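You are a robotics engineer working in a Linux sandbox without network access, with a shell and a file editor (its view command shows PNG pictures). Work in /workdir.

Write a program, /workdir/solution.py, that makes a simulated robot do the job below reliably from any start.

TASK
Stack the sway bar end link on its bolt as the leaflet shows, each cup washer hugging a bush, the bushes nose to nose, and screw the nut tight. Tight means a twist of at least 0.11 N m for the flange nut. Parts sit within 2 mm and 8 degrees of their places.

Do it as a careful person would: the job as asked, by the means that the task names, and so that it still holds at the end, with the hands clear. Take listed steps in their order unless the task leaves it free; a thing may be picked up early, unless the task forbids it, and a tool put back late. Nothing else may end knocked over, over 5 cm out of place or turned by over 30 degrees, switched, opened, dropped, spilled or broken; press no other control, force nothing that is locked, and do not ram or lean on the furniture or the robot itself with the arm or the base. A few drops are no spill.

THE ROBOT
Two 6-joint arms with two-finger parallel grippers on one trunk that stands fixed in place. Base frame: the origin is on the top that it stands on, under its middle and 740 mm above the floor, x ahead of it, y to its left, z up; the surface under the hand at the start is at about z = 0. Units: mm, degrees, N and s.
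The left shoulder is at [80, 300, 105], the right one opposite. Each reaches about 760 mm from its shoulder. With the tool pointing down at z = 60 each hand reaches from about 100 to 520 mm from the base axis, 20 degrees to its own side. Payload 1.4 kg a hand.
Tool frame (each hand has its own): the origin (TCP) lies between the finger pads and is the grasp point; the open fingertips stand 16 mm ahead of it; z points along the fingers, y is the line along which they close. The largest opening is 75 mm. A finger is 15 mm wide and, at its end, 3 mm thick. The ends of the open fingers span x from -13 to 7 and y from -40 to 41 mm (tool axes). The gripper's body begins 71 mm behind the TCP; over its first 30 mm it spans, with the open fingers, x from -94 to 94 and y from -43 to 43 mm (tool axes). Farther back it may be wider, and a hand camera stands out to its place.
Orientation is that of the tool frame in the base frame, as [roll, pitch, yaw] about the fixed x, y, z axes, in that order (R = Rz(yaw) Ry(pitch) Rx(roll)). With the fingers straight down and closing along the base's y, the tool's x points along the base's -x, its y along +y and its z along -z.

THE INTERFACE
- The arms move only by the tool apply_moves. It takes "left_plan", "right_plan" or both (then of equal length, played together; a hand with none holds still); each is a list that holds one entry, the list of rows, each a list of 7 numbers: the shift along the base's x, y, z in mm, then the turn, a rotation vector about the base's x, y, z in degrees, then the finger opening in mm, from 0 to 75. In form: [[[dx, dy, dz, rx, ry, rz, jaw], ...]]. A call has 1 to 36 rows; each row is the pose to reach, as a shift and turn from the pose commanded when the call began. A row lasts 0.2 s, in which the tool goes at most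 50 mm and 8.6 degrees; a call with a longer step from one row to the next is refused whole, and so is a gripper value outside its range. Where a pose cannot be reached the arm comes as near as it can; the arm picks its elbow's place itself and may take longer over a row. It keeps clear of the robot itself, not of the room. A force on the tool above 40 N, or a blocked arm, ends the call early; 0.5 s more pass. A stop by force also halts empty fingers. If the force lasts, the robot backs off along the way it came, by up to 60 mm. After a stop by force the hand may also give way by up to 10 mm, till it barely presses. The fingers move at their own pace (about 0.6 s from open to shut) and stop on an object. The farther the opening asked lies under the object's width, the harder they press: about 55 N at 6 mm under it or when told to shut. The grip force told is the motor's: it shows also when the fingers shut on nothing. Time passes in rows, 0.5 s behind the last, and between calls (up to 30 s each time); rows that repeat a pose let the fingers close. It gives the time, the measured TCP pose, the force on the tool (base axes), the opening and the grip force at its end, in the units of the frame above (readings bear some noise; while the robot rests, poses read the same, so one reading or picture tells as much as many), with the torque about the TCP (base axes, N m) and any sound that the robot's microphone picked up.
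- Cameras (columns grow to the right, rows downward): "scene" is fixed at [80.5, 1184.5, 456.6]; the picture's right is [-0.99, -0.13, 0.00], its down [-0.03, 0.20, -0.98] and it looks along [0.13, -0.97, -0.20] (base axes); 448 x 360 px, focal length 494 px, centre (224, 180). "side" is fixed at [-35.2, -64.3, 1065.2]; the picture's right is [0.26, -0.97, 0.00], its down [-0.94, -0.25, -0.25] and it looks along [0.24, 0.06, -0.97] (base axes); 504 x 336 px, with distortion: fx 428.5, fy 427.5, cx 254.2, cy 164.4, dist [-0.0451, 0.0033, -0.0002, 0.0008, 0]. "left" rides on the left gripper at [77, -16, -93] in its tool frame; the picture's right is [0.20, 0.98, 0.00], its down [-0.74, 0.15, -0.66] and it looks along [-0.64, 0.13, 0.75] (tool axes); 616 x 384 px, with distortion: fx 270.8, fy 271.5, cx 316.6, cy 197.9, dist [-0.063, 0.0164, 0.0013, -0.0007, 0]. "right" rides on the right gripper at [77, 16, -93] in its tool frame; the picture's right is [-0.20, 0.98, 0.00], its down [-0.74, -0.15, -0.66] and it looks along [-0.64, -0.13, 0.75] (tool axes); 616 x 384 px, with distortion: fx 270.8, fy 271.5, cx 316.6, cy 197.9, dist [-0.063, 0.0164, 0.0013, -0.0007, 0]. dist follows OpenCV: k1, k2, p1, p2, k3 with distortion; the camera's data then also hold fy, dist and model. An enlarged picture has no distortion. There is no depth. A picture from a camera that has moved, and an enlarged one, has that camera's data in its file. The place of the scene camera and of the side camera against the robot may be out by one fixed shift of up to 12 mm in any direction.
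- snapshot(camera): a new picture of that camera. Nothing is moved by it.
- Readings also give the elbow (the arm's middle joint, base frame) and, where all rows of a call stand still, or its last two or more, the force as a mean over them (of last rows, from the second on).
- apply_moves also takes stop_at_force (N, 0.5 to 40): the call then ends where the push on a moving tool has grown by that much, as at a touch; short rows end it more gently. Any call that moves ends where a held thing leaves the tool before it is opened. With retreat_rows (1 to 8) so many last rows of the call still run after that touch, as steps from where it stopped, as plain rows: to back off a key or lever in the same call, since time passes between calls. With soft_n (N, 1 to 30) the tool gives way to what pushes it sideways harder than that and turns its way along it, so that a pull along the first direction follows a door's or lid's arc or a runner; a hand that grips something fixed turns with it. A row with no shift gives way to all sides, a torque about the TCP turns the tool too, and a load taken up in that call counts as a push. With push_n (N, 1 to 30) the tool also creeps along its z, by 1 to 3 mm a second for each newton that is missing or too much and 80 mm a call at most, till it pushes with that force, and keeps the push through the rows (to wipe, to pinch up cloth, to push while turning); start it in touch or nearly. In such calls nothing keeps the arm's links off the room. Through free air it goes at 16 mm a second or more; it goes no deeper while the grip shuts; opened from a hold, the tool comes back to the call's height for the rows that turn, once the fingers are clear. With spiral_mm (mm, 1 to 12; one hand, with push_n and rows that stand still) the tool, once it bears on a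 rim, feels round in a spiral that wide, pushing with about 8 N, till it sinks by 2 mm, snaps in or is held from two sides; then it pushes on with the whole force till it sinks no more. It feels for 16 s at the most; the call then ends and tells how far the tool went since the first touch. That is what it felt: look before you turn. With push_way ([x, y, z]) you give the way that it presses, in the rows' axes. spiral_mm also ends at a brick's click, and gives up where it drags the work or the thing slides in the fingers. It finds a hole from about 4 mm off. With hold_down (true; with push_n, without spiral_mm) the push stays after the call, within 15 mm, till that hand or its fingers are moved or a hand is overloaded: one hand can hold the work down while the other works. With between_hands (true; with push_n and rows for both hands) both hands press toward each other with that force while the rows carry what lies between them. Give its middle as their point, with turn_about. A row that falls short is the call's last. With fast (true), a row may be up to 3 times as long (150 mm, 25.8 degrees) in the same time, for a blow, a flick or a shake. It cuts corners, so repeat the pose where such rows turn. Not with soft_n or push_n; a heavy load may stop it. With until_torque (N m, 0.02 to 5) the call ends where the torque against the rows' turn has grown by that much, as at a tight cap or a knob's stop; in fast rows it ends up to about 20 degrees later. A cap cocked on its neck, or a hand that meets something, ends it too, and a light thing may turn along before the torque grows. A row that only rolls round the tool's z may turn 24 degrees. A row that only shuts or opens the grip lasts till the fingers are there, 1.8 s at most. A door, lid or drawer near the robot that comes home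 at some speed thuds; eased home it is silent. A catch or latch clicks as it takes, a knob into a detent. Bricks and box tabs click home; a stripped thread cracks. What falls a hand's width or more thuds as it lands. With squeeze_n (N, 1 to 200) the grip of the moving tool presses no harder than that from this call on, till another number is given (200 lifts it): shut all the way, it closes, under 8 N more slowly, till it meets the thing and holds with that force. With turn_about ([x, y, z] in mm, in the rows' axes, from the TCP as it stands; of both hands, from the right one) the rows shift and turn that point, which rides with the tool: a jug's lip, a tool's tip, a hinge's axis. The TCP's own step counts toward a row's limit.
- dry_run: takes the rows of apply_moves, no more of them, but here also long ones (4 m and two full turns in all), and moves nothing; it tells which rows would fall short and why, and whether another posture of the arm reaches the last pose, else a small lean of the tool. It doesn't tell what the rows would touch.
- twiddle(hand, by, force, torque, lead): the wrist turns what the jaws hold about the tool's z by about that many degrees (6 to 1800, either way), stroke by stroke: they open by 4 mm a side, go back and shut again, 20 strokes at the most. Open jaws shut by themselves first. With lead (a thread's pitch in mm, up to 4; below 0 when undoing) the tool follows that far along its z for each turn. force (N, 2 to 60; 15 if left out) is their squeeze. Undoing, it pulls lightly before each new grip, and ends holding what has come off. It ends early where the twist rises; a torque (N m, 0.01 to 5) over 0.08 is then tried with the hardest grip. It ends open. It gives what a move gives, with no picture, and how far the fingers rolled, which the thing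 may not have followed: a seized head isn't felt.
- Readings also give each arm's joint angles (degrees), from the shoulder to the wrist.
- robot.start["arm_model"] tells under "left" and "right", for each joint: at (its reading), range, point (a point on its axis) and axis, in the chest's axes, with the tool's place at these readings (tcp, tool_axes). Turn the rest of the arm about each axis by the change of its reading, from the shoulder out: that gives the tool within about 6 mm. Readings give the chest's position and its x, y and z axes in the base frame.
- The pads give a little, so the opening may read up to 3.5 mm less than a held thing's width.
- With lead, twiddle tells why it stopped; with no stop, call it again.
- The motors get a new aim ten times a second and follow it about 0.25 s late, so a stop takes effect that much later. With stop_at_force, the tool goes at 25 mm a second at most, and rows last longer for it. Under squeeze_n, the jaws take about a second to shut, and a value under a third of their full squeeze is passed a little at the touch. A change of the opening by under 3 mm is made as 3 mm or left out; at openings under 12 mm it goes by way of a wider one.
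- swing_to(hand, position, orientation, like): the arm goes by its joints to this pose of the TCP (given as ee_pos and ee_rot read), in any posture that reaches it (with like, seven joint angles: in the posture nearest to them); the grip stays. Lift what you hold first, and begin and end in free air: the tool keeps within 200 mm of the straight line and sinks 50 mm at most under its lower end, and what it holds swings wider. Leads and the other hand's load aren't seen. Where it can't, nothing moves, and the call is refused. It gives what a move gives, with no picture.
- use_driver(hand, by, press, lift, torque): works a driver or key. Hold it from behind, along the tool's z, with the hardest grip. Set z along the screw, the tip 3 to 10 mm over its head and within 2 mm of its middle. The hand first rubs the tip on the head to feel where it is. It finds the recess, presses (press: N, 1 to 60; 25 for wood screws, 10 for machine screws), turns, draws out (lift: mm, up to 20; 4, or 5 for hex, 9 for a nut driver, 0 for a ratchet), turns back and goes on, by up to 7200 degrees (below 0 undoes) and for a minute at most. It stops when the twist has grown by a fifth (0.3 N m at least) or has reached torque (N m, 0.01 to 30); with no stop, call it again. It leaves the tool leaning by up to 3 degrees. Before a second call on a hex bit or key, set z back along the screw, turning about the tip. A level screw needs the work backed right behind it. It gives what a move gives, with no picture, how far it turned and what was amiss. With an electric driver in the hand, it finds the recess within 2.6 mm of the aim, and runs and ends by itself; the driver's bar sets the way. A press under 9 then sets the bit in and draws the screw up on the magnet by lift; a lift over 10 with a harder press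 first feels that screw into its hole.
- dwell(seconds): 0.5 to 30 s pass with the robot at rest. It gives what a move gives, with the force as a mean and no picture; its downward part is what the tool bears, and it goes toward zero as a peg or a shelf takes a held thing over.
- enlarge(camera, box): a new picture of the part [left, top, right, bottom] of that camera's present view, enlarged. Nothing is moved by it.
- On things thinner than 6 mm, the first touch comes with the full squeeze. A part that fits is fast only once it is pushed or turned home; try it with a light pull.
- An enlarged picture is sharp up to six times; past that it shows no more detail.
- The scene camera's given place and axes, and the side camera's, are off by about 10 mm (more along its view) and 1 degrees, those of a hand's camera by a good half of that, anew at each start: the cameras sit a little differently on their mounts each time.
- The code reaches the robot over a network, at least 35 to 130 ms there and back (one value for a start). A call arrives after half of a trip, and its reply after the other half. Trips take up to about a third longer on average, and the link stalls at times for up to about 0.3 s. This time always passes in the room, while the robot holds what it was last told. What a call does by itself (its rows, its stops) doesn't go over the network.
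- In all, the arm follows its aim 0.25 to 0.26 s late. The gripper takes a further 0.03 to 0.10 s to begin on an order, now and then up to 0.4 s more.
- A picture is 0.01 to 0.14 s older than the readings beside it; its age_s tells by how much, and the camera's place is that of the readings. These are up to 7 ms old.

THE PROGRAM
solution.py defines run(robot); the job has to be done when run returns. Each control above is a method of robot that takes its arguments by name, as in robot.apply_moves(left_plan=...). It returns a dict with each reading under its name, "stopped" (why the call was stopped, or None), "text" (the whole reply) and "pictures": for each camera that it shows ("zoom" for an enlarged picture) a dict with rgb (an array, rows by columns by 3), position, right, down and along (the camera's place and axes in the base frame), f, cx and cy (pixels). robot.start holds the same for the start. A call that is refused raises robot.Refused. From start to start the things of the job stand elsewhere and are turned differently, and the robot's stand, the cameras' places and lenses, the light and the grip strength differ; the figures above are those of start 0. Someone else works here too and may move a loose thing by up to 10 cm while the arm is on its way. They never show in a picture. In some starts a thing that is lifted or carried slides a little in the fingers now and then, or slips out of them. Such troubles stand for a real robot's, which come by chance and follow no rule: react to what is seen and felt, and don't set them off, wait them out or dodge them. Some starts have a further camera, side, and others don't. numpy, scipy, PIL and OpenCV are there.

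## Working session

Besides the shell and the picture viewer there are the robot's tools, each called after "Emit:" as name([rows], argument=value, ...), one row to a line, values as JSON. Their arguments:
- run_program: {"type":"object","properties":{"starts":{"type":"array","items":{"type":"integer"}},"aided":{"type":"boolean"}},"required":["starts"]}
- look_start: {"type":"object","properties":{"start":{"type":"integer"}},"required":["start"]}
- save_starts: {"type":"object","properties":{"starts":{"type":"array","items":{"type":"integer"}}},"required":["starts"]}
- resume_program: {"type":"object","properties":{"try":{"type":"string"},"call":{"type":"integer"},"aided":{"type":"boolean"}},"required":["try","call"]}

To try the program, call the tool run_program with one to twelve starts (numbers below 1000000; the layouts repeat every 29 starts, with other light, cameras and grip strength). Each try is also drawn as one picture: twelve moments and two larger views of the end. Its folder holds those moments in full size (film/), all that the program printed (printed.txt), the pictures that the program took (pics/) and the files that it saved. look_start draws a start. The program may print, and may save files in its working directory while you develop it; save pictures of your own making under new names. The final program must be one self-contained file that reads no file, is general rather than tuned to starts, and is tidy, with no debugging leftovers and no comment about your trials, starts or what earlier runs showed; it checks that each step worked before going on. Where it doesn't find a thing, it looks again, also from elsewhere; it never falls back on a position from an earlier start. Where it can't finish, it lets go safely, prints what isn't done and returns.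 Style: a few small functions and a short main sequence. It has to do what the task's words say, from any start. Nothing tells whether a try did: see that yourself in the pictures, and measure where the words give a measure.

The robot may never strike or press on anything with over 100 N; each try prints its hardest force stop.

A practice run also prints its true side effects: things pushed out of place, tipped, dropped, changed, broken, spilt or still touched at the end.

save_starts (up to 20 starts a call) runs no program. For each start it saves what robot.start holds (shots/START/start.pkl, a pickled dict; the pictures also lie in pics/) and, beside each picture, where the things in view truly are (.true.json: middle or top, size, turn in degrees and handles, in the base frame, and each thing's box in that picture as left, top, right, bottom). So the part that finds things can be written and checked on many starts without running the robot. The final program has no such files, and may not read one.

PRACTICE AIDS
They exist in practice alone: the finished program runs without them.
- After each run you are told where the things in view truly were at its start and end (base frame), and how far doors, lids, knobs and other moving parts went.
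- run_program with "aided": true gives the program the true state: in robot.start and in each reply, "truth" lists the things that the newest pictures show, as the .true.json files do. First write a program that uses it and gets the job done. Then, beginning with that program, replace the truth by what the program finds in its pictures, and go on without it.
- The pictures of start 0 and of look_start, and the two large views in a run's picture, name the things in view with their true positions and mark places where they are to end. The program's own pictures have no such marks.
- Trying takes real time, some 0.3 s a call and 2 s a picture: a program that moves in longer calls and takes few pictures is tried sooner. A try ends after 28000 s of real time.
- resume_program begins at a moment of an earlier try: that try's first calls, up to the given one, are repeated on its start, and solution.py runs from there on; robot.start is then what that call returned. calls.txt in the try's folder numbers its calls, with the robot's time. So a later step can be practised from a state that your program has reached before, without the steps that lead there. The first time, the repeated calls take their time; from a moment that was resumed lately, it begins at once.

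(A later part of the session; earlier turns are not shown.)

View /workdir/dev/m.png

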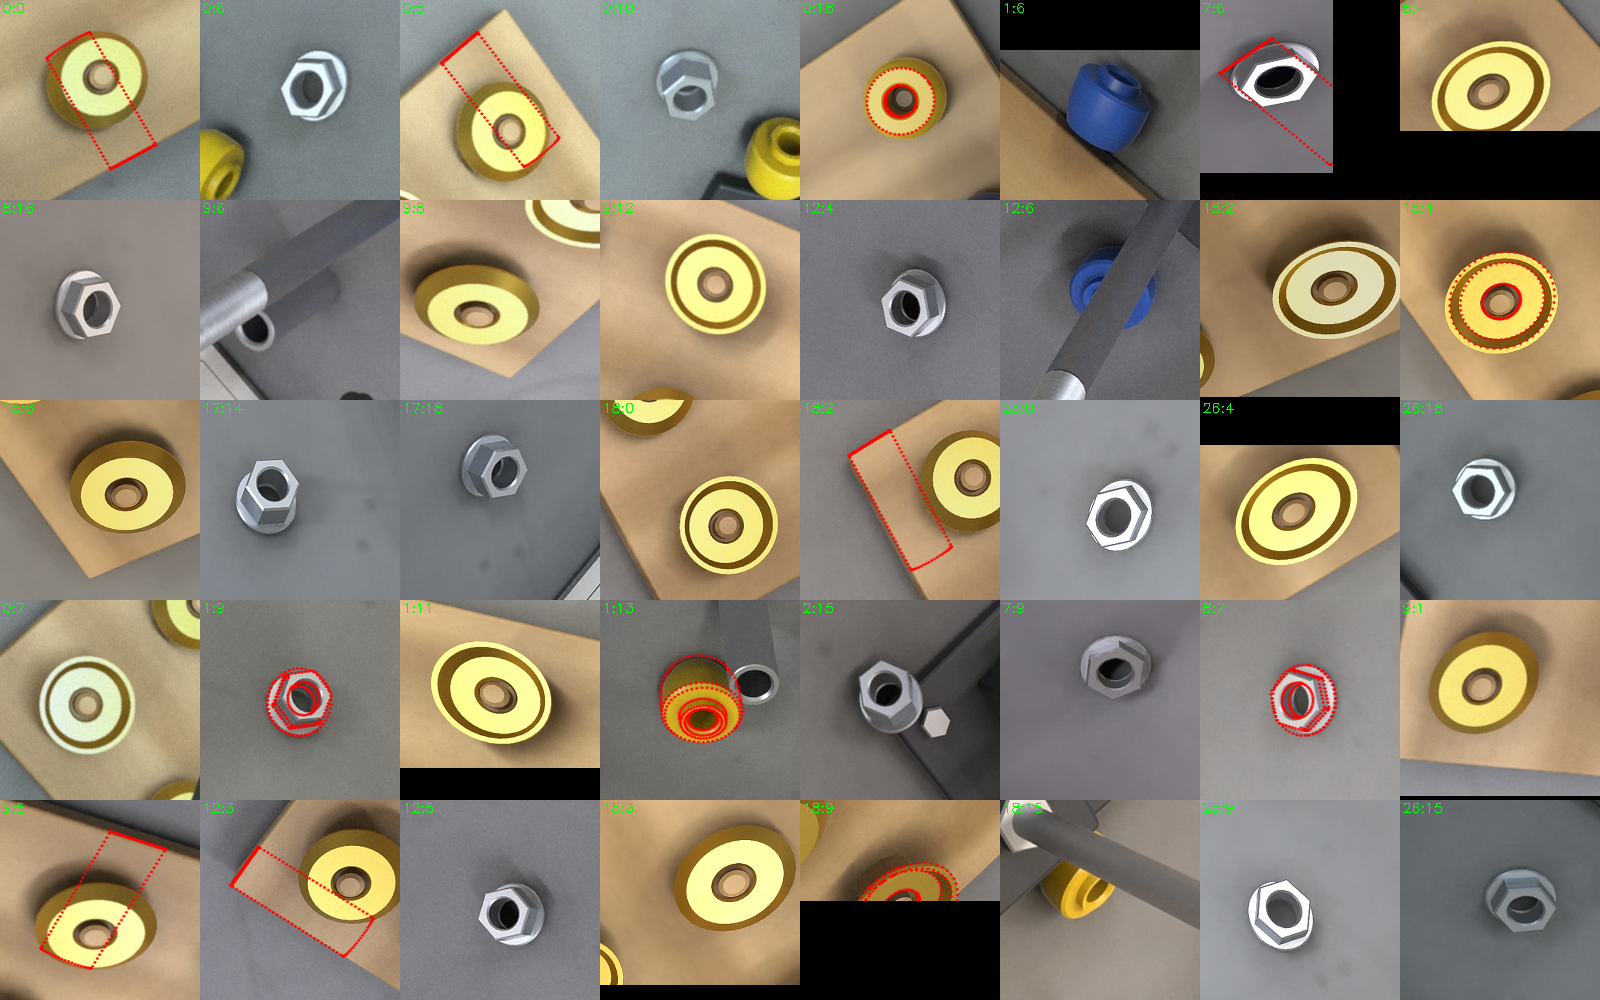

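```bash
cd /workdir; ls; ls src dev runs | head -120; wc -l src/*
```

```text
dev
pics
runs
shots
solution.py
src
start0
dev:
arm.py
body.py
build.sh
cal0.pkl
cal1.py
cal2.py
cal3.py
cal4.py
cam.py
collect.py
core.py
data.py
design.py
design2.py
dims.py
dims2.py
fit.py
fitk.py
kin.py
lib.py
lib0.py
ls2.py
m.png
m0.png
m1.png
mont.py
s0.pkl
sfm.py
show.py
t_fing.py
t_fit.py
t_mos.py
t_rec.py
tr0.pkl
trk.py
vis.py

runs:
006_start0
008_start0
008_start16
008_start3
008_start4
009_start0
009_start1
009_start12
009_start15
009_start17
009_start18
009_start2
009_start25
009_start26
009_start7
009_start8
009_start9
010_start0
010_start1
010_start12
010_start14
010_start15
010_start2
010_start20
010_start22
010_start25
010_start28
010_start7
010_start9

src:
a_arm.py
b_view.py
c_fit.py
dbg_head.py
x_exp.py
  225 src/a_arm.py
   38 src/b_view.py
  183 src/c_fit.py
   20 src/dbg_head.py
   37 src/x_exp.py
  503 total
```

```bash
cd /workdir; cat src/a_arm.py src/b_view.py
```

```text
"""Stack the sway bar end link on its bolt and screw the flange nut tight.

Lengths are in mm and angles in degrees, in the robot's base frame.
"""
import copy

import cv2
import numpy as np
from scipy import ndimage
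from scipy.spatial.transform import Rotation

norm = np.linalg.norm
UP = np.array([0, 0, 1.])
OPEN = 75.


class Trouble(Exception):
    """A step did not work."""


# ---------------------------------------------------------------- geometry

def unit(v):
    v = np.asarray(v, float)
    return v / np.maximum(norm(v, axis=-1, keepdims=True), 1e-9)


def turn(v):
    """Rotation matrices of rotation vectors."""
    v = np.asarray(v, float)
    return Rotation.from_rotvec(v.reshape(-1, 3), degrees=True).as_matrix().reshape(v.shape + (3,))


def turn_of(R):
    """Rotation vectors of rotation matrices."""
    return Rotation.from_matrix(R.reshape(-1, 3, 3)).as_rotvec(degrees=True).reshape(R.shape[:-1])


def apply(R, v):
    return (R @ np.asarray(v, float)[..., None])[..., 0]


def inverse(R):
    return np.swapaxes(R, -1, -2)


def swing(a, b):
    """The shortest rotation that takes the direction a to the direction b."""
    axis = np.cross(a, b)
    if norm(axis) < 1e-6:
        axis = np.cross(a, np.eye(3)[np.argmin(np.abs(a))])
    return turn(unit(axis) * angle(a, b))


def angle(a, b):
    return np.degrees(np.arccos(np.clip((unit(a) * unit(b)).sum(-1), -1, 1)))


# ---------------------------------------------------------------- the arms

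JOINTS = [0, 1, 3, 4, 5, 6]
HOME = np.array([5, -25, 95, 80, 90, 0.])
FRICTION = np.array([.3, -.8, .6, .6, .6, .5])

# How an arm differs from its model: joint zeros, sag, the camera's shift and turn, the foot's shift and turn.
USUAL_ERROR = np.array([0, 0, .4, 0, 0, 0, 0, -.6, 0, -.3, -1.6, .25] + [0] * 10 + [-.6, 0])
ERROR_SPREAD = np.array([.6, .6, .8, 2, 2, 3, .01, .3, .5, .3, .6, .4] + [6] * 3 + [.4] * 3 + [10, 4, 4, .25, .45, .1])


class Chain:
    """An arm's kinematics, for any number of postures at once."""

    def __init__(self, start, side):
        model = start['arm_model'][side]
        self.zero = np.array(model['at'])[JOINTS]
        self.limits = np.array(model['range'])[JOINTS].T + np.outer([1, -1], [3, 3, 3, 2, 8, 4])
        self.points = np.array(model['point'])[JOINTS] + start['chest position']
        self.axes = unit(np.array(model['axis'])[JOINTS])
        self.tcp = np.array(model['tcp']) + start['chest position']
        self.tool = turn(turn_of(np.array(model['tool_axes']).T))

    def corrected(self, error):
        new, foot, tilt = copy.copy(self), self.points[0], turn(error[21:24])
        new.zero = self.zero - error[:6]
        new.points, new.tcp = [(p - foot) @ tilt.T + foot + error[18:21] for p in (self.points, self.tcp)]
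        new.axes, new.tool = self.axes @ tilt.T, tilt @ self.tool
        return new

    def links(self, q):
        """The tool's place and turn, and each joint's axis and point."""
        turns = turn((q - self.zero)[..., None] * self.axes)
        R, shift, axes, points = np.eye(3), np.zeros(3), [], []
        for j, point in enumerate(self.points):
            shift = apply(R, point - turns[..., j, :, :] @ point) + shift
            R = R @ turns[..., j, :, :]
            axes.append(R @ self.axes[j])
            points.append(R @ point + shift)
        return R @ self.tcp + shift, R @ self.tool, np.stack(axes, -2), np.stack(points, -2)

    def pose(self, q):
        return self.links(q)[:2]

    def loads(self, q):
        """The weight that each joint bears, about 1 at its most."""
        p, R, axes, points = self.links(q)
        lever = (p + R @ [-30, 0, -120])[..., None, :] - points
        lever[..., :3, :] += points[..., 2:4, :].mean(-2, keepdims=True) - points[..., :3, :]
        lever[..., 1, :] += .7 * (points[..., 2, :] - points[..., 1, :])
        return np.cross(axes, lever)[..., 2] / [300, 600, 400, 100, 100, 100]

    def solve(self, p, R, q=None):
        """The postures for tool poses, and whether each is within the arm's reach."""
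        if q is None:
            wrist = p + R @ [-44, 0, -166] - self.points[0]
            q = np.zeros(p.shape[:-1] + (6,)) + [0, 20, 80, 45, 90, 0]
            q[..., 0] = np.degrees(np.arctan2(wrist[..., 1], wrist[..., 0])) * self.axes[0, 2]
        q = np.zeros(p.shape[:-1] + (6,)) + q
        for _ in range(25):
            at, turned, axes, points = self.links(q)
            miss = np.concatenate([p - at, 3 * turn_of(R @ inverse(turned))], -1)
            if np.abs(miss).max() < .01:
                break
            J = np.concatenate([np.radians(np.cross(axes, at[..., None, :] - points)), 3 * axes], -1)
            step = np.linalg.solve(J @ inverse(J) + .01 * np.eye(6), J @ miss[..., None])[..., 0]
            q = q + step / np.maximum(1, np.abs(step).max(-1, keepdims=True) / 35)
        q = (q + 180) % 360 - 180
        return q, (norm(miss, axis=-1) < .2) & (self.slack(q) > 0)

    def slack(self, q):
        return np.minimum(q - self.limits[0], self.limits[1] - q).min(-1)


class Arm:
    """Moves one arm and takes its pictures. Postures and poses are the true ones, not the motors'."""

    def __init__(self, robot, side):
        self.robot, self.side, self.jaw = robot, side, OPEN
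        self.model, self.lens = Chain(robot.start, side), robot.start['pictures'][side]
        self.read(robot.start)
        self.aim = p, R = self.model.pose(self.motors)
        view = View(self.lens)
        self.mount = (view.eye - p) @ R, R.T @ view.R
        self.correct(USUAL_ERROR)
        self.goal = self.q

    def correct(self, error):
        self.error, self.chain = error, self.model.corrected(error)
        self.camera = self.mount[0] + error[12:15], turn(error[15:18]) @ self.mount[1]

    def sag(self, q):
        return self.error[6:12] * self.model.loads(q)

    @property
    def q(self):
        return self.motors + self.sag(self.motors)

    @property
    def pose(self):
        return self.chain.pose(self.q)

    def eye(self, q):
        p, R = self.chain.pose(q)
        return p + R @ self.camera[0], R @ self.camera[1]

    def read(self, reply):
        self.reply, self.width = reply, reply[self.side + '_gripper_width']
        R = Rotation.from_euler('xyz', reply[self.side + '_ee_rot'], degrees=True).as_matrix()
        near = np.array(reply[self.side + '_joint angles'])[JOINTS]
        self.motors = self.model.solve(np.array(reply[self.side + '_ee_pos']), R, near)[0]

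    def play(self, path, jaw=None, **options):
        """Go through the postures, one a row. False if the arm was stopped on the way."""
        self.jaw = self.jaw if jaw is None else float(np.clip(jaw, 0, OPEN))
        for piece in np.array_split(np.array(path), (len(path) + 35) // 36):
            p, R = self.model.pose(piece - self.sag(piece - self.sag(piece)))
            rows = np.c_[p - self.aim[0], turn_of(R @ self.aim[1].T), np.full(len(p), self.jaw)]
            self.read(self.robot.apply_moves(**{self.side + '_plan': [rows.tolist()]}, **options))
            self.aim, self.goal = (p[-1], R[-1]), piece[-1]
            if self.reply['stopped'] or np.abs(self.q - self.goal).max() > 4:
                note('stopped', self.side, self.reply['stopped'], self.q, self.goal)  # D
                self.aim, self.goal = self.model.pose(self.motors), self.q
                return False
        return True

    def glide(self, q, jaw=None):
        """Straight in the joints to a posture, easing in and out."""
        share = np.linspace(0, 1, 100)
        p, R = self.chain.pose(self.goal + (q - self.goal) * share[:, None])
        rows = np.maximum(norm(np.diff(p, axis=0), axis=1) / 36, norm(turn_of(R[1:] @ inverse(R[:-1])), axis=1) / 7.5)
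        rows = np.r_[0, np.cumsum(rows + 1e-9)]
        steps = np.r_[.5, np.ones(int(rows[-1])), .6, .3, 0]
        share = np.interp(np.cumsum(steps) / steps.sum() * rows[-1], rows, share)
        return self.play(self.goal + (q - self.goal) * share[:, None], jaw)

    def straight(self, p, R, step):
        """The postures on the straight way to a tool pose."""
        p0, R0 = self.chain.pose(self.goal)
        spin = turn_of(R @ R0.T)
        share = np.linspace(0, 1, int(max(norm(p - p0) / step, norm(spin) / 5)) + 2)[1:, None]
        return self.chain.solve(p0 + share * (p - p0), turn(share * spin) @ R0, self.goal)[0]

    def grip(self, jaw):
        return self.play([self.goal] * 3, jaw)

    def picture(self, point=None, span=100):
        """The hand camera's whole view, or an enlarged one about span wide around the point."""
        if point is None:
            picture = self.robot.snapshot(camera=self.side)['pictures'][self.side]
        else:
            eye, R = self.eye(self.q)
            x, lens = (point - eye) @ R, self.lens
            K = np.array([[lens['f'], 0, lens['cx']], [0, lens['fy'], lens['cy']], [0, 0, 1.]])
            middle = cv2.projectPoints(x[None], np.zeros(3), np.zeros(3), K, np.array(lens['dist']))[0].ravel()
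            size = np.array(lens['rgb'].shape[1::-1])
            half = size / 2 * np.clip(span * lens['f'] / x[2] / size[0], 1 / 6, .8)
            middle = np.clip(middle, half, size - half)
            box = np.round(np.r_[middle - half, middle + half]).astype(int).tolist()
            picture = self.robot.enlarge(camera=self.side, box=box)['pictures']['zoom']
        view = View(picture)
        R = view.R @ self.mount[1].T
        view.motors = self.motors = self.model.solve(view.eye - R @ self.mount[0], R, self.motors)[0]
        view.eye, view.R = self.eye(self.q)
        return view


# ---------------------------------------------------------------- pictures

class View:
    """A picture without distortion, and where it was taken from."""

    def __init__(self, picture):
        self.K = np.array([[picture['f'], 0, picture['cx'] - .5],
                           [0, picture.get('fy', picture['f']), picture['cy'] - .5], [0, 0, 1]])
        self.rgb = np.ascontiguousarray(picture['rgb'])
        if 'dist' in picture:
            self.rgb = cv2.undistort(self.rgb, self.K, np.array(picture['dist'], float))
        self.size = np.array(self.rgb.shape[1::-1])
        self.eye = np.array(picture['position'], float)
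        self.R = turn(turn_of(np.array([picture['right'], picture['down'], picture['along']]).T))
        r, g, b = np.log(cv2.GaussianBlur(self.rgb.astype(np.float32), (0, 0), 1) + 20).transpose(2, 0, 1)
        self.colours = np.dstack([(r + g + b) / 3, 1.5 * (r - g), .7 * ((r + g) / 2 - b)])

    def project(self, points):
        x = (points - self.eye) @ self.R @ self.K.T
        return x[..., :2] / np.maximum(x[..., 2:], 1)

    def ray(self, pixels):
        return unit(np.concatenate([pixels, np.ones_like(pixels[..., :1])], -1) @ np.linalg.inv(self.K).T @ self.R.T)

    def scale(self, point):
        """Pixels a millimetre."""
        return self.K[0, 0] / max((point - self.eye) @ self.R[:, 2], 50)

    def inside(self, pixels):
        return ((pixels > 4) & (pixels < self.size - 5)).all(-1)


def sample(image, pixels):
    grid = pixels.astype(np.float32).reshape(len(pixels), -1, 2)
    values = cv2.remap(image, grid, None, cv2.INTER_LINEAR, borderMode=cv2.BORDER_REPLICATE)
    return values.reshape(pixels.shape[:-1] + image.shape[2:])
```

```bash
cd /workdir; cat src/c_fit.py src/x_exp.py src/dbg_head.py dev/lib.py dev/body.py
```

```text
# ---------------------------------------------------------------- the parts' shapes, and fitting them to pictures

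class Shape:
    """A ring-shaped part, from its section as (radius, height) points; the hexed points form a hexagon."""

    def __init__(self, section, hexed=(), sides=48):
        self.section = section = np.array(section, float)
        self.radius, self.half = section.max(0)
        around = np.arange(sides) * 2 * np.pi / sides
        r = np.repeat(section[:, :1], sides, 1)
        r[list(hexed)] /= np.cos((around + np.pi / 6) % (np.pi / 3) - np.pi / 6)
        corner = np.stack([r * np.cos(around), r * np.sin(around), np.repeat(section[:, 1:], sides, 1)], -1)
        beside, above = np.roll(corner, -1, 1), np.roll(corner, -1, 0)
        face = unit(np.cross(np.roll(beside, -1, 0) - corner, above - beside))
        edges = np.concatenate([np.stack([corner, beside, face, np.roll(face, 1, 0)], 2),
                                np.stack([corner, above, face, np.roll(face, 1, 1)], 2)]).reshape(-1, 4, 3)
        pieces = np.maximum(1, np.round(norm(edges[:, 1] - edges[:, 0], axis=1) / 1.5)).astype(int)
        share = np.concatenate([(np.arange(n) + .5) / n for n in pieces])[:, None]
        edges = np.repeat(edges, pieces, 0)
        self.points = edges[:, 0] * (1 - share) + edges[:, 1] * share
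        self.steps = (edges[:, 1] - edges[:, 0]) / np.repeat(pieces, pieces)[:, None]
        self.faces = edges[:, 2:]
        self.sharp = angle(edges[:, 2], edges[:, 3]) > 28
        solid = cv2.fillPoly(np.zeros((600, 200), np.uint8), [np.round(section * 10 + [0, 300]).astype(np.int32)], 1)
        self.solid = cv2.erode(solid, np.ones((3, 3)))

    def outline(self, view, centre, R):
        """Points on the edges that the view shows, their pixels, and the edges' steps in pixels."""
        sight = unit((view.eye - centre) @ R - self.points)
        front = np.einsum('nkj,nj->nk', self.faces, sight) > 0
        i = np.flatnonzero((front[:, 0] != front[:, 1]) | self.sharp & front[:, 0])
        way = self.points[i, None] + sight[i, None] * np.arange(.7, 30, .9)[:, None]
        rows = np.clip(way[..., 2] * 10 + 300.5, 0, 599).astype(int)
        i = i[~self.solid[rows, np.minimum(np.hypot(way[..., 0], way[..., 1]) * 10 + .5, 199).astype(int)].any(1)]
        points = centre + self.points[i] @ R.T
        pixels = view.project(points)
        return points, pixels, view.project(points + self.steps[i] @ R.T) - pixels

    def depth(self, R):
        """How far the part reaches below its centre."""
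        return -(self.points @ R[2]).min()


# Height runs toward a washer's cup, a bush's nose and the nut's hexagon.
WASHER = Shape([(6, -3), (13.05, -3), (16.65, 3), (14.85, 3), (12.7, -.4), (6, -.4)])
BUSH = Shape([(5.15, -8.3), (6.4, -9.5), (11.4, -9.5), (13.35, -5.3), (13.85, 0), (14, 5.3), (13.05, 6.6),
              (8.1, 6.6), (7.85, 9.5), (6.4, 9.5), (5.15, 8.2)])
TUBE = Shape([(5.45, -21.6), (6.3, -22.5), (8.05, -22.5), (8.05, 22.5), (6.3, 22.5), (5.45, 21.6)])
NUT = Shape([(5.5, -6), (11.35, -6), (11.35, -4.7), (8.6, -3.2), (8.6, 5.8), (5.5, 5.8)], hexed=(3, 4))
KINDS = {'washer': WASHER, 'blue bush': BUSH, 'yellow bush': BUSH, 'tube': TUBE, 'nut': NUT}


def edge_field(view):
    """At half size: how clear an edge each pixel lies on, and its doubled direction."""
    if not hasattr(view, 'field'):
        colours = cv2.resize(view.colours, None, fx=.5, fy=.5, interpolation=cv2.INTER_AREA)
        x, y = cv2.Sobel(colours, -1, 1, 0, scale=.25), cv2.Sobel(colours, -1, 0, 1, scale=.25)
        power = (x * x + y * y).sum(2)
        view.grain = max(.02, 1.8 * np.sqrt(np.median(power)))
        field = np.dstack([(x * x - y * y).sum(2), 2 * (x * y).sum(2)]) / (power + 2 * view.grain ** 2)[..., None]
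        view.field = cv2.GaussianBlur(field.astype(np.float32), (0, 0), 1)
    return view.field


def slide(view, shape, centre, R, span):
    """Shift the shape across the view, by up to span, to where its outline matches best."""
    _, pixels, steps = shape.outline(view, centre, R)
    length, (x, y) = norm(steps, axis=1) / view.scale(centre), unit(steps).T
    cells = np.round(pixels / 2 - .25).astype(int)
    low, size, span = cells.min(0), np.ptp(cells, axis=0) + 1, int(span * view.scale(centre) / 2)
    if size.max() > 500:
        return 0, centre, R
    stamp = np.zeros((size[1], size[0], 2), np.float32)
    np.add.at(stamp, tuple((cells - low).T[::-1]), length[:, None] * np.c_[y * y - x * x, -2 * x * y])
    field = cv2.warpAffine(edge_field(view), np.c_[np.eye(2), span - low], tuple(size + 2 * span))
    _, match, _, at = cv2.minMaxLoc(cv2.matchTemplate(field, stamp, cv2.TM_CCORR))
    ray = view.ray(view.project(centre) + 2 * (np.array(at) - span))
    return match / np.sqrt(length.sum()), view.eye + ray * norm(centre - view.eye), R


def nearest_edges(view, pixels, across, reach):
    """How far across the outline the picture's edges lie, and how clear they are (0 to 1)."""
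    edge_field(view)
    offsets = np.arange(-np.ceil(reach * 2) - 2, np.ceil(reach * 2) + 2.1, .5)
    along = (across[:, ::-1] * [1, -1])[:, None, None] * np.linspace(-3, 3, 4)[:, None]
    colours = sample(view.colours, (pixels[:, None] + offsets[:, None] * across[:, None])[:, :, None] + along).mean(2)
    rise, offsets = norm(colours[:, 4:] - colours[:, :-4], axis=2), offsets[2:-2]
    peaks = (rise[:, 1:-1] >= rise[:, 2:]) & (rise[:, 1:-1] > rise[:, :-2])
    k, i = (peaks * np.sqrt(rise[:, 1:-1]) * np.exp(-.5 * (offsets[1:-1] / reach) ** 2)).argmax(1), np.arange(len(rise))
    before, top, after = rise[i, k], rise[i, k + 1], rise[i, k + 2]
    fine = .25 * np.clip((before - after) / np.minimum(before - 2 * top + after, -1e-6), -1, 1)
    return offsets[k + 1] + fine, peaks[i, k] * top ** 2 / (top ** 2 + view.grain ** 2)


def refine(view, shape, centre, R, reaches=(1.4, 1., .8, .6, .5, .4, .3, .3, .3), stiff=(.1, .03), hidden=None):
    """Pull the shape onto the picture's edges. Returns a score, the share of its outline found, and its pose."""
    start, start_R, scale = centre, R, view.scale(centre)
    for reach in np.maximum(1.2, np.array(reaches) * scale):
        points, pixels, steps = shape.outline(view, centre, R)
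        shown = view.inside(pixels)
        if hidden:
            shown &= sight_gap(view.eye, points, *hidden) > 0
        if shown.sum() < 25:
            return -np.inf, 0, centre, R
        points, pixels, steps = points[shown], pixels[shown], steps[shown]
        across, length = unit(steps[:, ::-1] * [1, -1]), norm(steps, axis=1) / scale
        offsets, clear = nearest_edges(view, pixels, across, reach)
        axes = np.broadcast_to(np.eye(3)[:, None], (3, len(points), 3))
        moves = np.concatenate([axes, np.radians(np.cross(axes, points - centre))])
        J = ((view.project(points + .01 * moves) - pixels) * across).sum(2) * 100 / scale
        weighted, spring = J * length * clear / (1 + (2 * offsets / reach) ** 2), np.repeat(stiff, 3) ** 2
        step = np.linalg.solve(weighted @ J.T + np.diag(spring),
                               weighted @ offsets / scale + spring * np.r_[start - centre, turn_of(start_R @ R.T)])
        centre, R = centre + step[:3], turn(step[3:]) @ R
    found = (length * clear * np.exp(-1.1 * (offsets / reach) ** 2)).sum()
    return found - .35 * length.sum(), found / length.sum(), centre, R


def sight_gap(eye, points, balls, radii):
    """By how much the lines of sight from the eye to the points miss the balls."""
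    ray, balls = (points - eye)[..., None, :], balls - eye[..., None, :]
    share = np.clip((balls * ray).sum(-1) / (ray * ray).sum(-1), 0, 1)
    return (norm(balls - share[..., None] * ray, axis=-1) - radii).min(-1)


def climb(view, shape, best):
    """Tip a slid shape this way and that while it matches better."""
    for size in (10, 5):
        for _ in range(3):
            tips = np.vstack([np.eye(3), -np.eye(3)]) if shape is NUT else [[1, 0, 0], [0, 1, 0], [-1, 0, 0], [0, -1, 0]]
            better = max((slide(view, shape, best[1], best[2] @ tip, 3) for tip in turn(size * np.array(tips))), key=first)
            if better[0] <= best[0]:
                break
            best = better
    return best


def first(items):
    return items[0]


def attitudes(shape):
    """The ways in which a part may stand, lean or lie."""
    rings = {WASHER: ((20, 5), (160, 5)), BUSH: ((28, 7), (86, 16), (152, 7)), TUBE: ((90, 24), (75, 20)),
             NUT: ((22, 6), (42, 9), (75, 12), (105, 12), (150, 7))}[shape]
    return [turn([0, 0, 360 * k / n]) @ turn([0, tilt, 0]) @ turn([0, 0, spin])
            for tilt, n in ((0, 1), (180, 1)) + rings for k in range(n) for spin in ((0, 20, 40) if shape is NUT else (0,))]


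def colour_of(view, points):
    """The colour class at each point: -1 blue, 1 yellow, 0 others."""
    yellow = sample(view.colours, view.project(points))[:, 2]
    return (yellow > .45) * 1 - (yellow < -.2)


def recognise(view, spot, kinds, span, hidden=None):
    """The part that shows best near the spot, or None."""
    fits, ray = [], unit(spot - view.eye)
    near = colour_of(view, spot + np.mgrid[-span:span:15j, -span:span:15j, 0:1].reshape(3, -1).T)
    for kind in kinds:
        shape, colour = KINDS[kind], {'blue bush': -1, 'tube': 0, 'nut': 0}.get(kind, 1)
        if np.mean(near == colour) < .04:
            continue
        tries = []
        for R in attitudes(shape):
            height = shape.depth(R) + (15 if shape is WASHER else 4)
            match, centre, R = slide(view, shape, view.eye + ray * (height - view.eye[2]) / ray[2], R, span)
            tries.append((match * (1.15 if abs(R[2, 2]) > .99 else 1), centre, R))
        for match, centre, R in sorted(tries, key=first)[:-5:-1]:
            if abs(R[2, 2]) < .99:
                match, centre, R = climb(view, shape, (match, centre, R))
            score, share, centre, R = refine(view, shape, centre, R, hidden=hidden)
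            body = centre + shape.points[norm(shape.points[:, :2], axis=1) > 7.5] @ R.T * .9
            if share > .45 and -6 < centre[2] - shape.depth(R) < 45 and np.mean(colour_of(view, body) == colour) > .55:
                fits.append((score, Part(kind, centre, R, share)))
    return max(fits, key=first)[1] if fits else None


class Part:
    def __init__(self, kind, centre, R, share):
        self.kind, self.shape, self.centre, self.R, self.share = kind, KINDS[kind], centre, R, share


SURVEY = [[30, -15, 85, 75, 80, 90], [20, -20, 100, 70, 75, 110], [15, 0, 90, 65, 45, 110], [-15, -25, 100, 82, 75, 110], [50, -20, 90, 70, 115, 35], [40, -15, 110, 25, 135, -50], [5, -25, 100, 80, 120, -65], [10, -30, 105, 80, 135, -100], [20, -10, 95, 70, 135, -110], [60, -20, 95, 80, 115, -110], [10, 25, 35, 65, 50, -110], [0, -20, 110, 30, 40, -90], [-15, -25, 105, 60, 65, -25], [25, -25, 90, 80, 70, -25]]
DOWN = np.diag([-1., 1, -1])
def run(robot):
    robot = Recorder(robot); arms = [Arm(robot, s) for s in ('left', 'right')]
    for a in arms:
        a.glide(np.r_[a.goal[0], -15, 90, 82, a.goal[4:]]); a.glide(HOME)
    for a in arms:
        for q in SURVEY: a.glide(np.array(q, float)); a.picture()
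        a.glide(HOME)
    rng = np.random.default_rng(1); res = []
    for a, s in zip(arms, (1, -1)):
        for name, p, yaw in (('high', [300, s * 300, 255], 0), ('low', [290, s * 310, 110], 25)) if s > 0 else (('low', [340, s * 300, 110], 0),):
            p = np.array(p, float); R = turn([0, 0, yaw]) @ turn([0, -25, 0]) @ DOWN; way = -UP if name == 'high' else R[:, 2]
            q0, ok = a.chain.solve(p, R); assert ok; a.glide(q0)
            for rep in range(2):
                for kind in ('plain', 'ff', 'd1', 'd1.5'):
                    pp = p + rng.uniform(-2, 2, 3); q = a.chain.solve(pp, R, q0)[0]; a.glide(q)
                    a.play([q + FRICTION * x * (-1) ** (i // 2) for i, x in enumerate(np.linspace(2.5, .5, 16))] + [q])
                    e0 = a.pose[0] - pp, a.q - q
                    path = a.straight(pp + 25 * way, R, 2.5); g = path[-1]; n = len(path)
                    if kind == 'ff': path = path + np.clip((g - q) / .4, -1, 1) * np.array([.3, .45, .65, .65, .5, .4])
                    if kind[0] == 'd':
                        path = np.vstack([path, [g] * 5]); amp = float(kind[1:]) * np.r_[np.ones(n - 2), np.linspace(1, .4, 6), 0]
                        path = path + FRICTION * (amp * (-1) ** (np.arange(len(path)) // 2))[:, None]
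                    a.play(path); res.append((a.side, name, kind, *e0, a.pose[0] - pp - 25 * way, a.q - g, g - q))
        a.glide(HOME)
    _pk.dump(res, open('res.pkl', 'wb'))
    a = arms[0]; out = []
    rng = np.random.default_rng(int(abs(robot.start['left_ft_force'][0] * 100 + robot.start['right_ft_force'][1] * 1000)))
    while len(out) < 40:
        az = rng.uniform(-100, 30); p = np.array([60, 300, 0]) + turn([0, 0, az]) @ [rng.uniform(100, 290), 0, rng.choice([15, 15, 200])]
        R = turn([0, 0, az + rng.uniform(-100, 100)]) @ turn([0, -rng.uniform(-20, 45 if p[2] < 50 else 90), 0]) @ DOWN
        q, ok = a.chain.solve(p, R)
        if not ok: continue
        pp, RR = a.model.pose(np.linspace(a.goal, q, 9)[1:])
        r = robot.dry_run(left_plan=[np.c_[pp - a.aim[0], turn_of(RR @ a.aim[1].T), np.full(8, 40)].tolist()]); out.append((q, r['text']))
    _pk.dump(out, open('dry.pkl', 'wb'))
import pickle as _pk, time as _tm
np.set_printoptions(precision=2, suppress=True, linewidth=220)
_OUT = [None]
_CALLS = []
def note(*a):
    if _OUT[0] is None: _OUT[0] = open('log.txt', 'w')
    print(f'[{len(_CALLS)} {_tm.process_time():.0f}]', *[round(float(x), 2) if isinstance(x, (float, np.floating)) else x for x in a], file=_OUT[0], flush=True)
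class Recorder:
    def __init__(s, robot):
        s.robot, s.start, s.Refused = robot, robot.start, robot.Refused
        _pk.dump(robot.start, open('start.pkl', 'wb')); s.f = open('calls.pkl', 'wb')
    def __getattr__(s, name):
        def call(**kw):
            r = getattr(s.robot, name)(**kw)
            slim = dict(r, pictures={k: {a: b for a, b in p.items() if a != 'rgb'} for k, p in r.get('pictures', {}).items()})
            _CALLS.append(name); _pk.dump((name, kw, slim), s.f); s.f.flush()
            return r
        return call


import glob,pickle,os,sys
os.environ['OMP_NUM_THREADS']='1'
def source(*names):
    return ''.join(open(f).read() for f in sorted(glob.glob('/workdir/src/[a-w]_*.py')))
exec(compile(source(),'src','exec'))
cv2.setNumThreads(1)
np.set_printoptions(precision=2,suppress=True,linewidth=220)
def note(*a): print(*[round(float(x),2) if isinstance(x,(float,np.floating)) else x for x in a])
def sheet(ims,cols):
    ims=list(ims);h=max(i.shape[0] for i in ims);w=max(i.shape[1] for i in ims);ims=[np.pad(i,((0,h-i.shape[0]),(0,w-i.shape[1]),(0,0))) for i in ims]
    while len(ims)%cols: ims.append(ims[0]*0)
    cv2.imwrite('/workdir/dev/m.png',np.vstack([np.hstack(ims[i:i+cols]) for i in range(0,len(ims),cols)])[:,:,::-1])
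def draw(v,items,k=1):
    im=cv2.resize(v.rgb,None,fx=k,fy=k,interpolation=cv2.INTER_CUBIC)
    for S,c,R in items:
        for u in S.outline(v,c,R)[1]: cv2.circle(im,tuple(np.round(((u+.5)*k-.5)*16).astype(int)),12,(255,0,0),-1,cv2.LINE_AA,4)
    return im
def crop(v,S,c,R,n=300,mm=55,text=''):
    k=n/mm/v.scale(c);u=(v.project(c)*k).astype(int);im=np.pad(draw(v,[(S,c,R)] if S else [],k),((n,n),(n,n),(0,0)));u=np.clip(u,0,v.size*k).astype(int)+n//2;im=im[u[1]:u[1]+n,u[0]:u[0]+n].copy()
    cv2.putText(im,text,(2,12),0,.45,(0,255,0));return im
def load_calls(d):
    out=[];f=open(d+'/calls.pkl','rb')
    try:
        while 1: out.append(pickle.load(f))
    except EOFError: pass
    return out
def picture_of(d,i,calls):
    (k,p),=calls[i][2]['pictures'].items();f=glob.glob(f'{d}/pics/{i+2:03d}_{k}.png') or glob.glob(f'{d}/pics/{i+1:03d}_{k}.png')
    return dict(p,rgb=cv2.imread(f[0])[:,:,::-1].copy())
class Replay:
    class Refused(Exception): pass
    def __init__(s,d):
        s.d=d;s.start=pickle.load(open(d+'/start.pkl','rb'));s.calls=load_calls(d);s.i=0
        s.files=[f for f in sorted(glob.glob(d+'/pics/*.png'),key=lambda f:int(os.path.basename(f).split('_')[0])) if not os.path.basename(f).startswith('000')];s.k=0
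    def __getattr__(s,name):
        def call(**kw):
            n,k,r=s.calls[s.i];s.i+=1
            if n!=name: raise StopIteration(f'replay {s.i}: {n} != {name}')
            if r['pictures']:
                r=dict(r,pictures={a:dict(p,rgb=cv2.imread(s.files[s.k])[:,:,::-1].copy()) for a,p in r['pictures'].items()});s.k+=1
            return r
        return call
from core import *
FINGER=np.array([(x,z,r) for z,r,xs in ((14.5,1.5,(-4,0,4.5)),(6,2.7,(-10,-3,3.5)),(-4,4,(-18,-8,2)),(-15,5.5,(-28,-14,1)),(-29,7,(-43,-22,-1)),(-48,11,(-86,-60,-32,-5))) for x in xs])
WRIST=np.array([(x,y,-75,22) for x in (-80,-48,-16) for y in (-25,25)]+[(-44,0,-122,38),(-48,0,-165,40),(-80,0,-166,34),(-44,0,-203,38),(-44,0,-240,42),(72,0,-112,34),(25,0,-120,24)],float)
def hand(jaw):
    x,z,r=FINGER.T
    return np.vstack([np.c_[x,s*(jaw/2+r),z,r] for s in (-1,1)]+[WRIST])
def balls(k,q,jaw):
    p,R,A,P=k.fk(q,True);h=hand(jaw);t=np.linspace(0,1,6)[1:,None]
    links=[P[...,j,None,:]*(1-t)+P[...,j+1,None,:]*t for j in (1,2)]
    return np.concatenate([p[...,None,:]+h[:,:3]@T(R)]+links,-2),np.r_[h[:,3],[40]*10]
```

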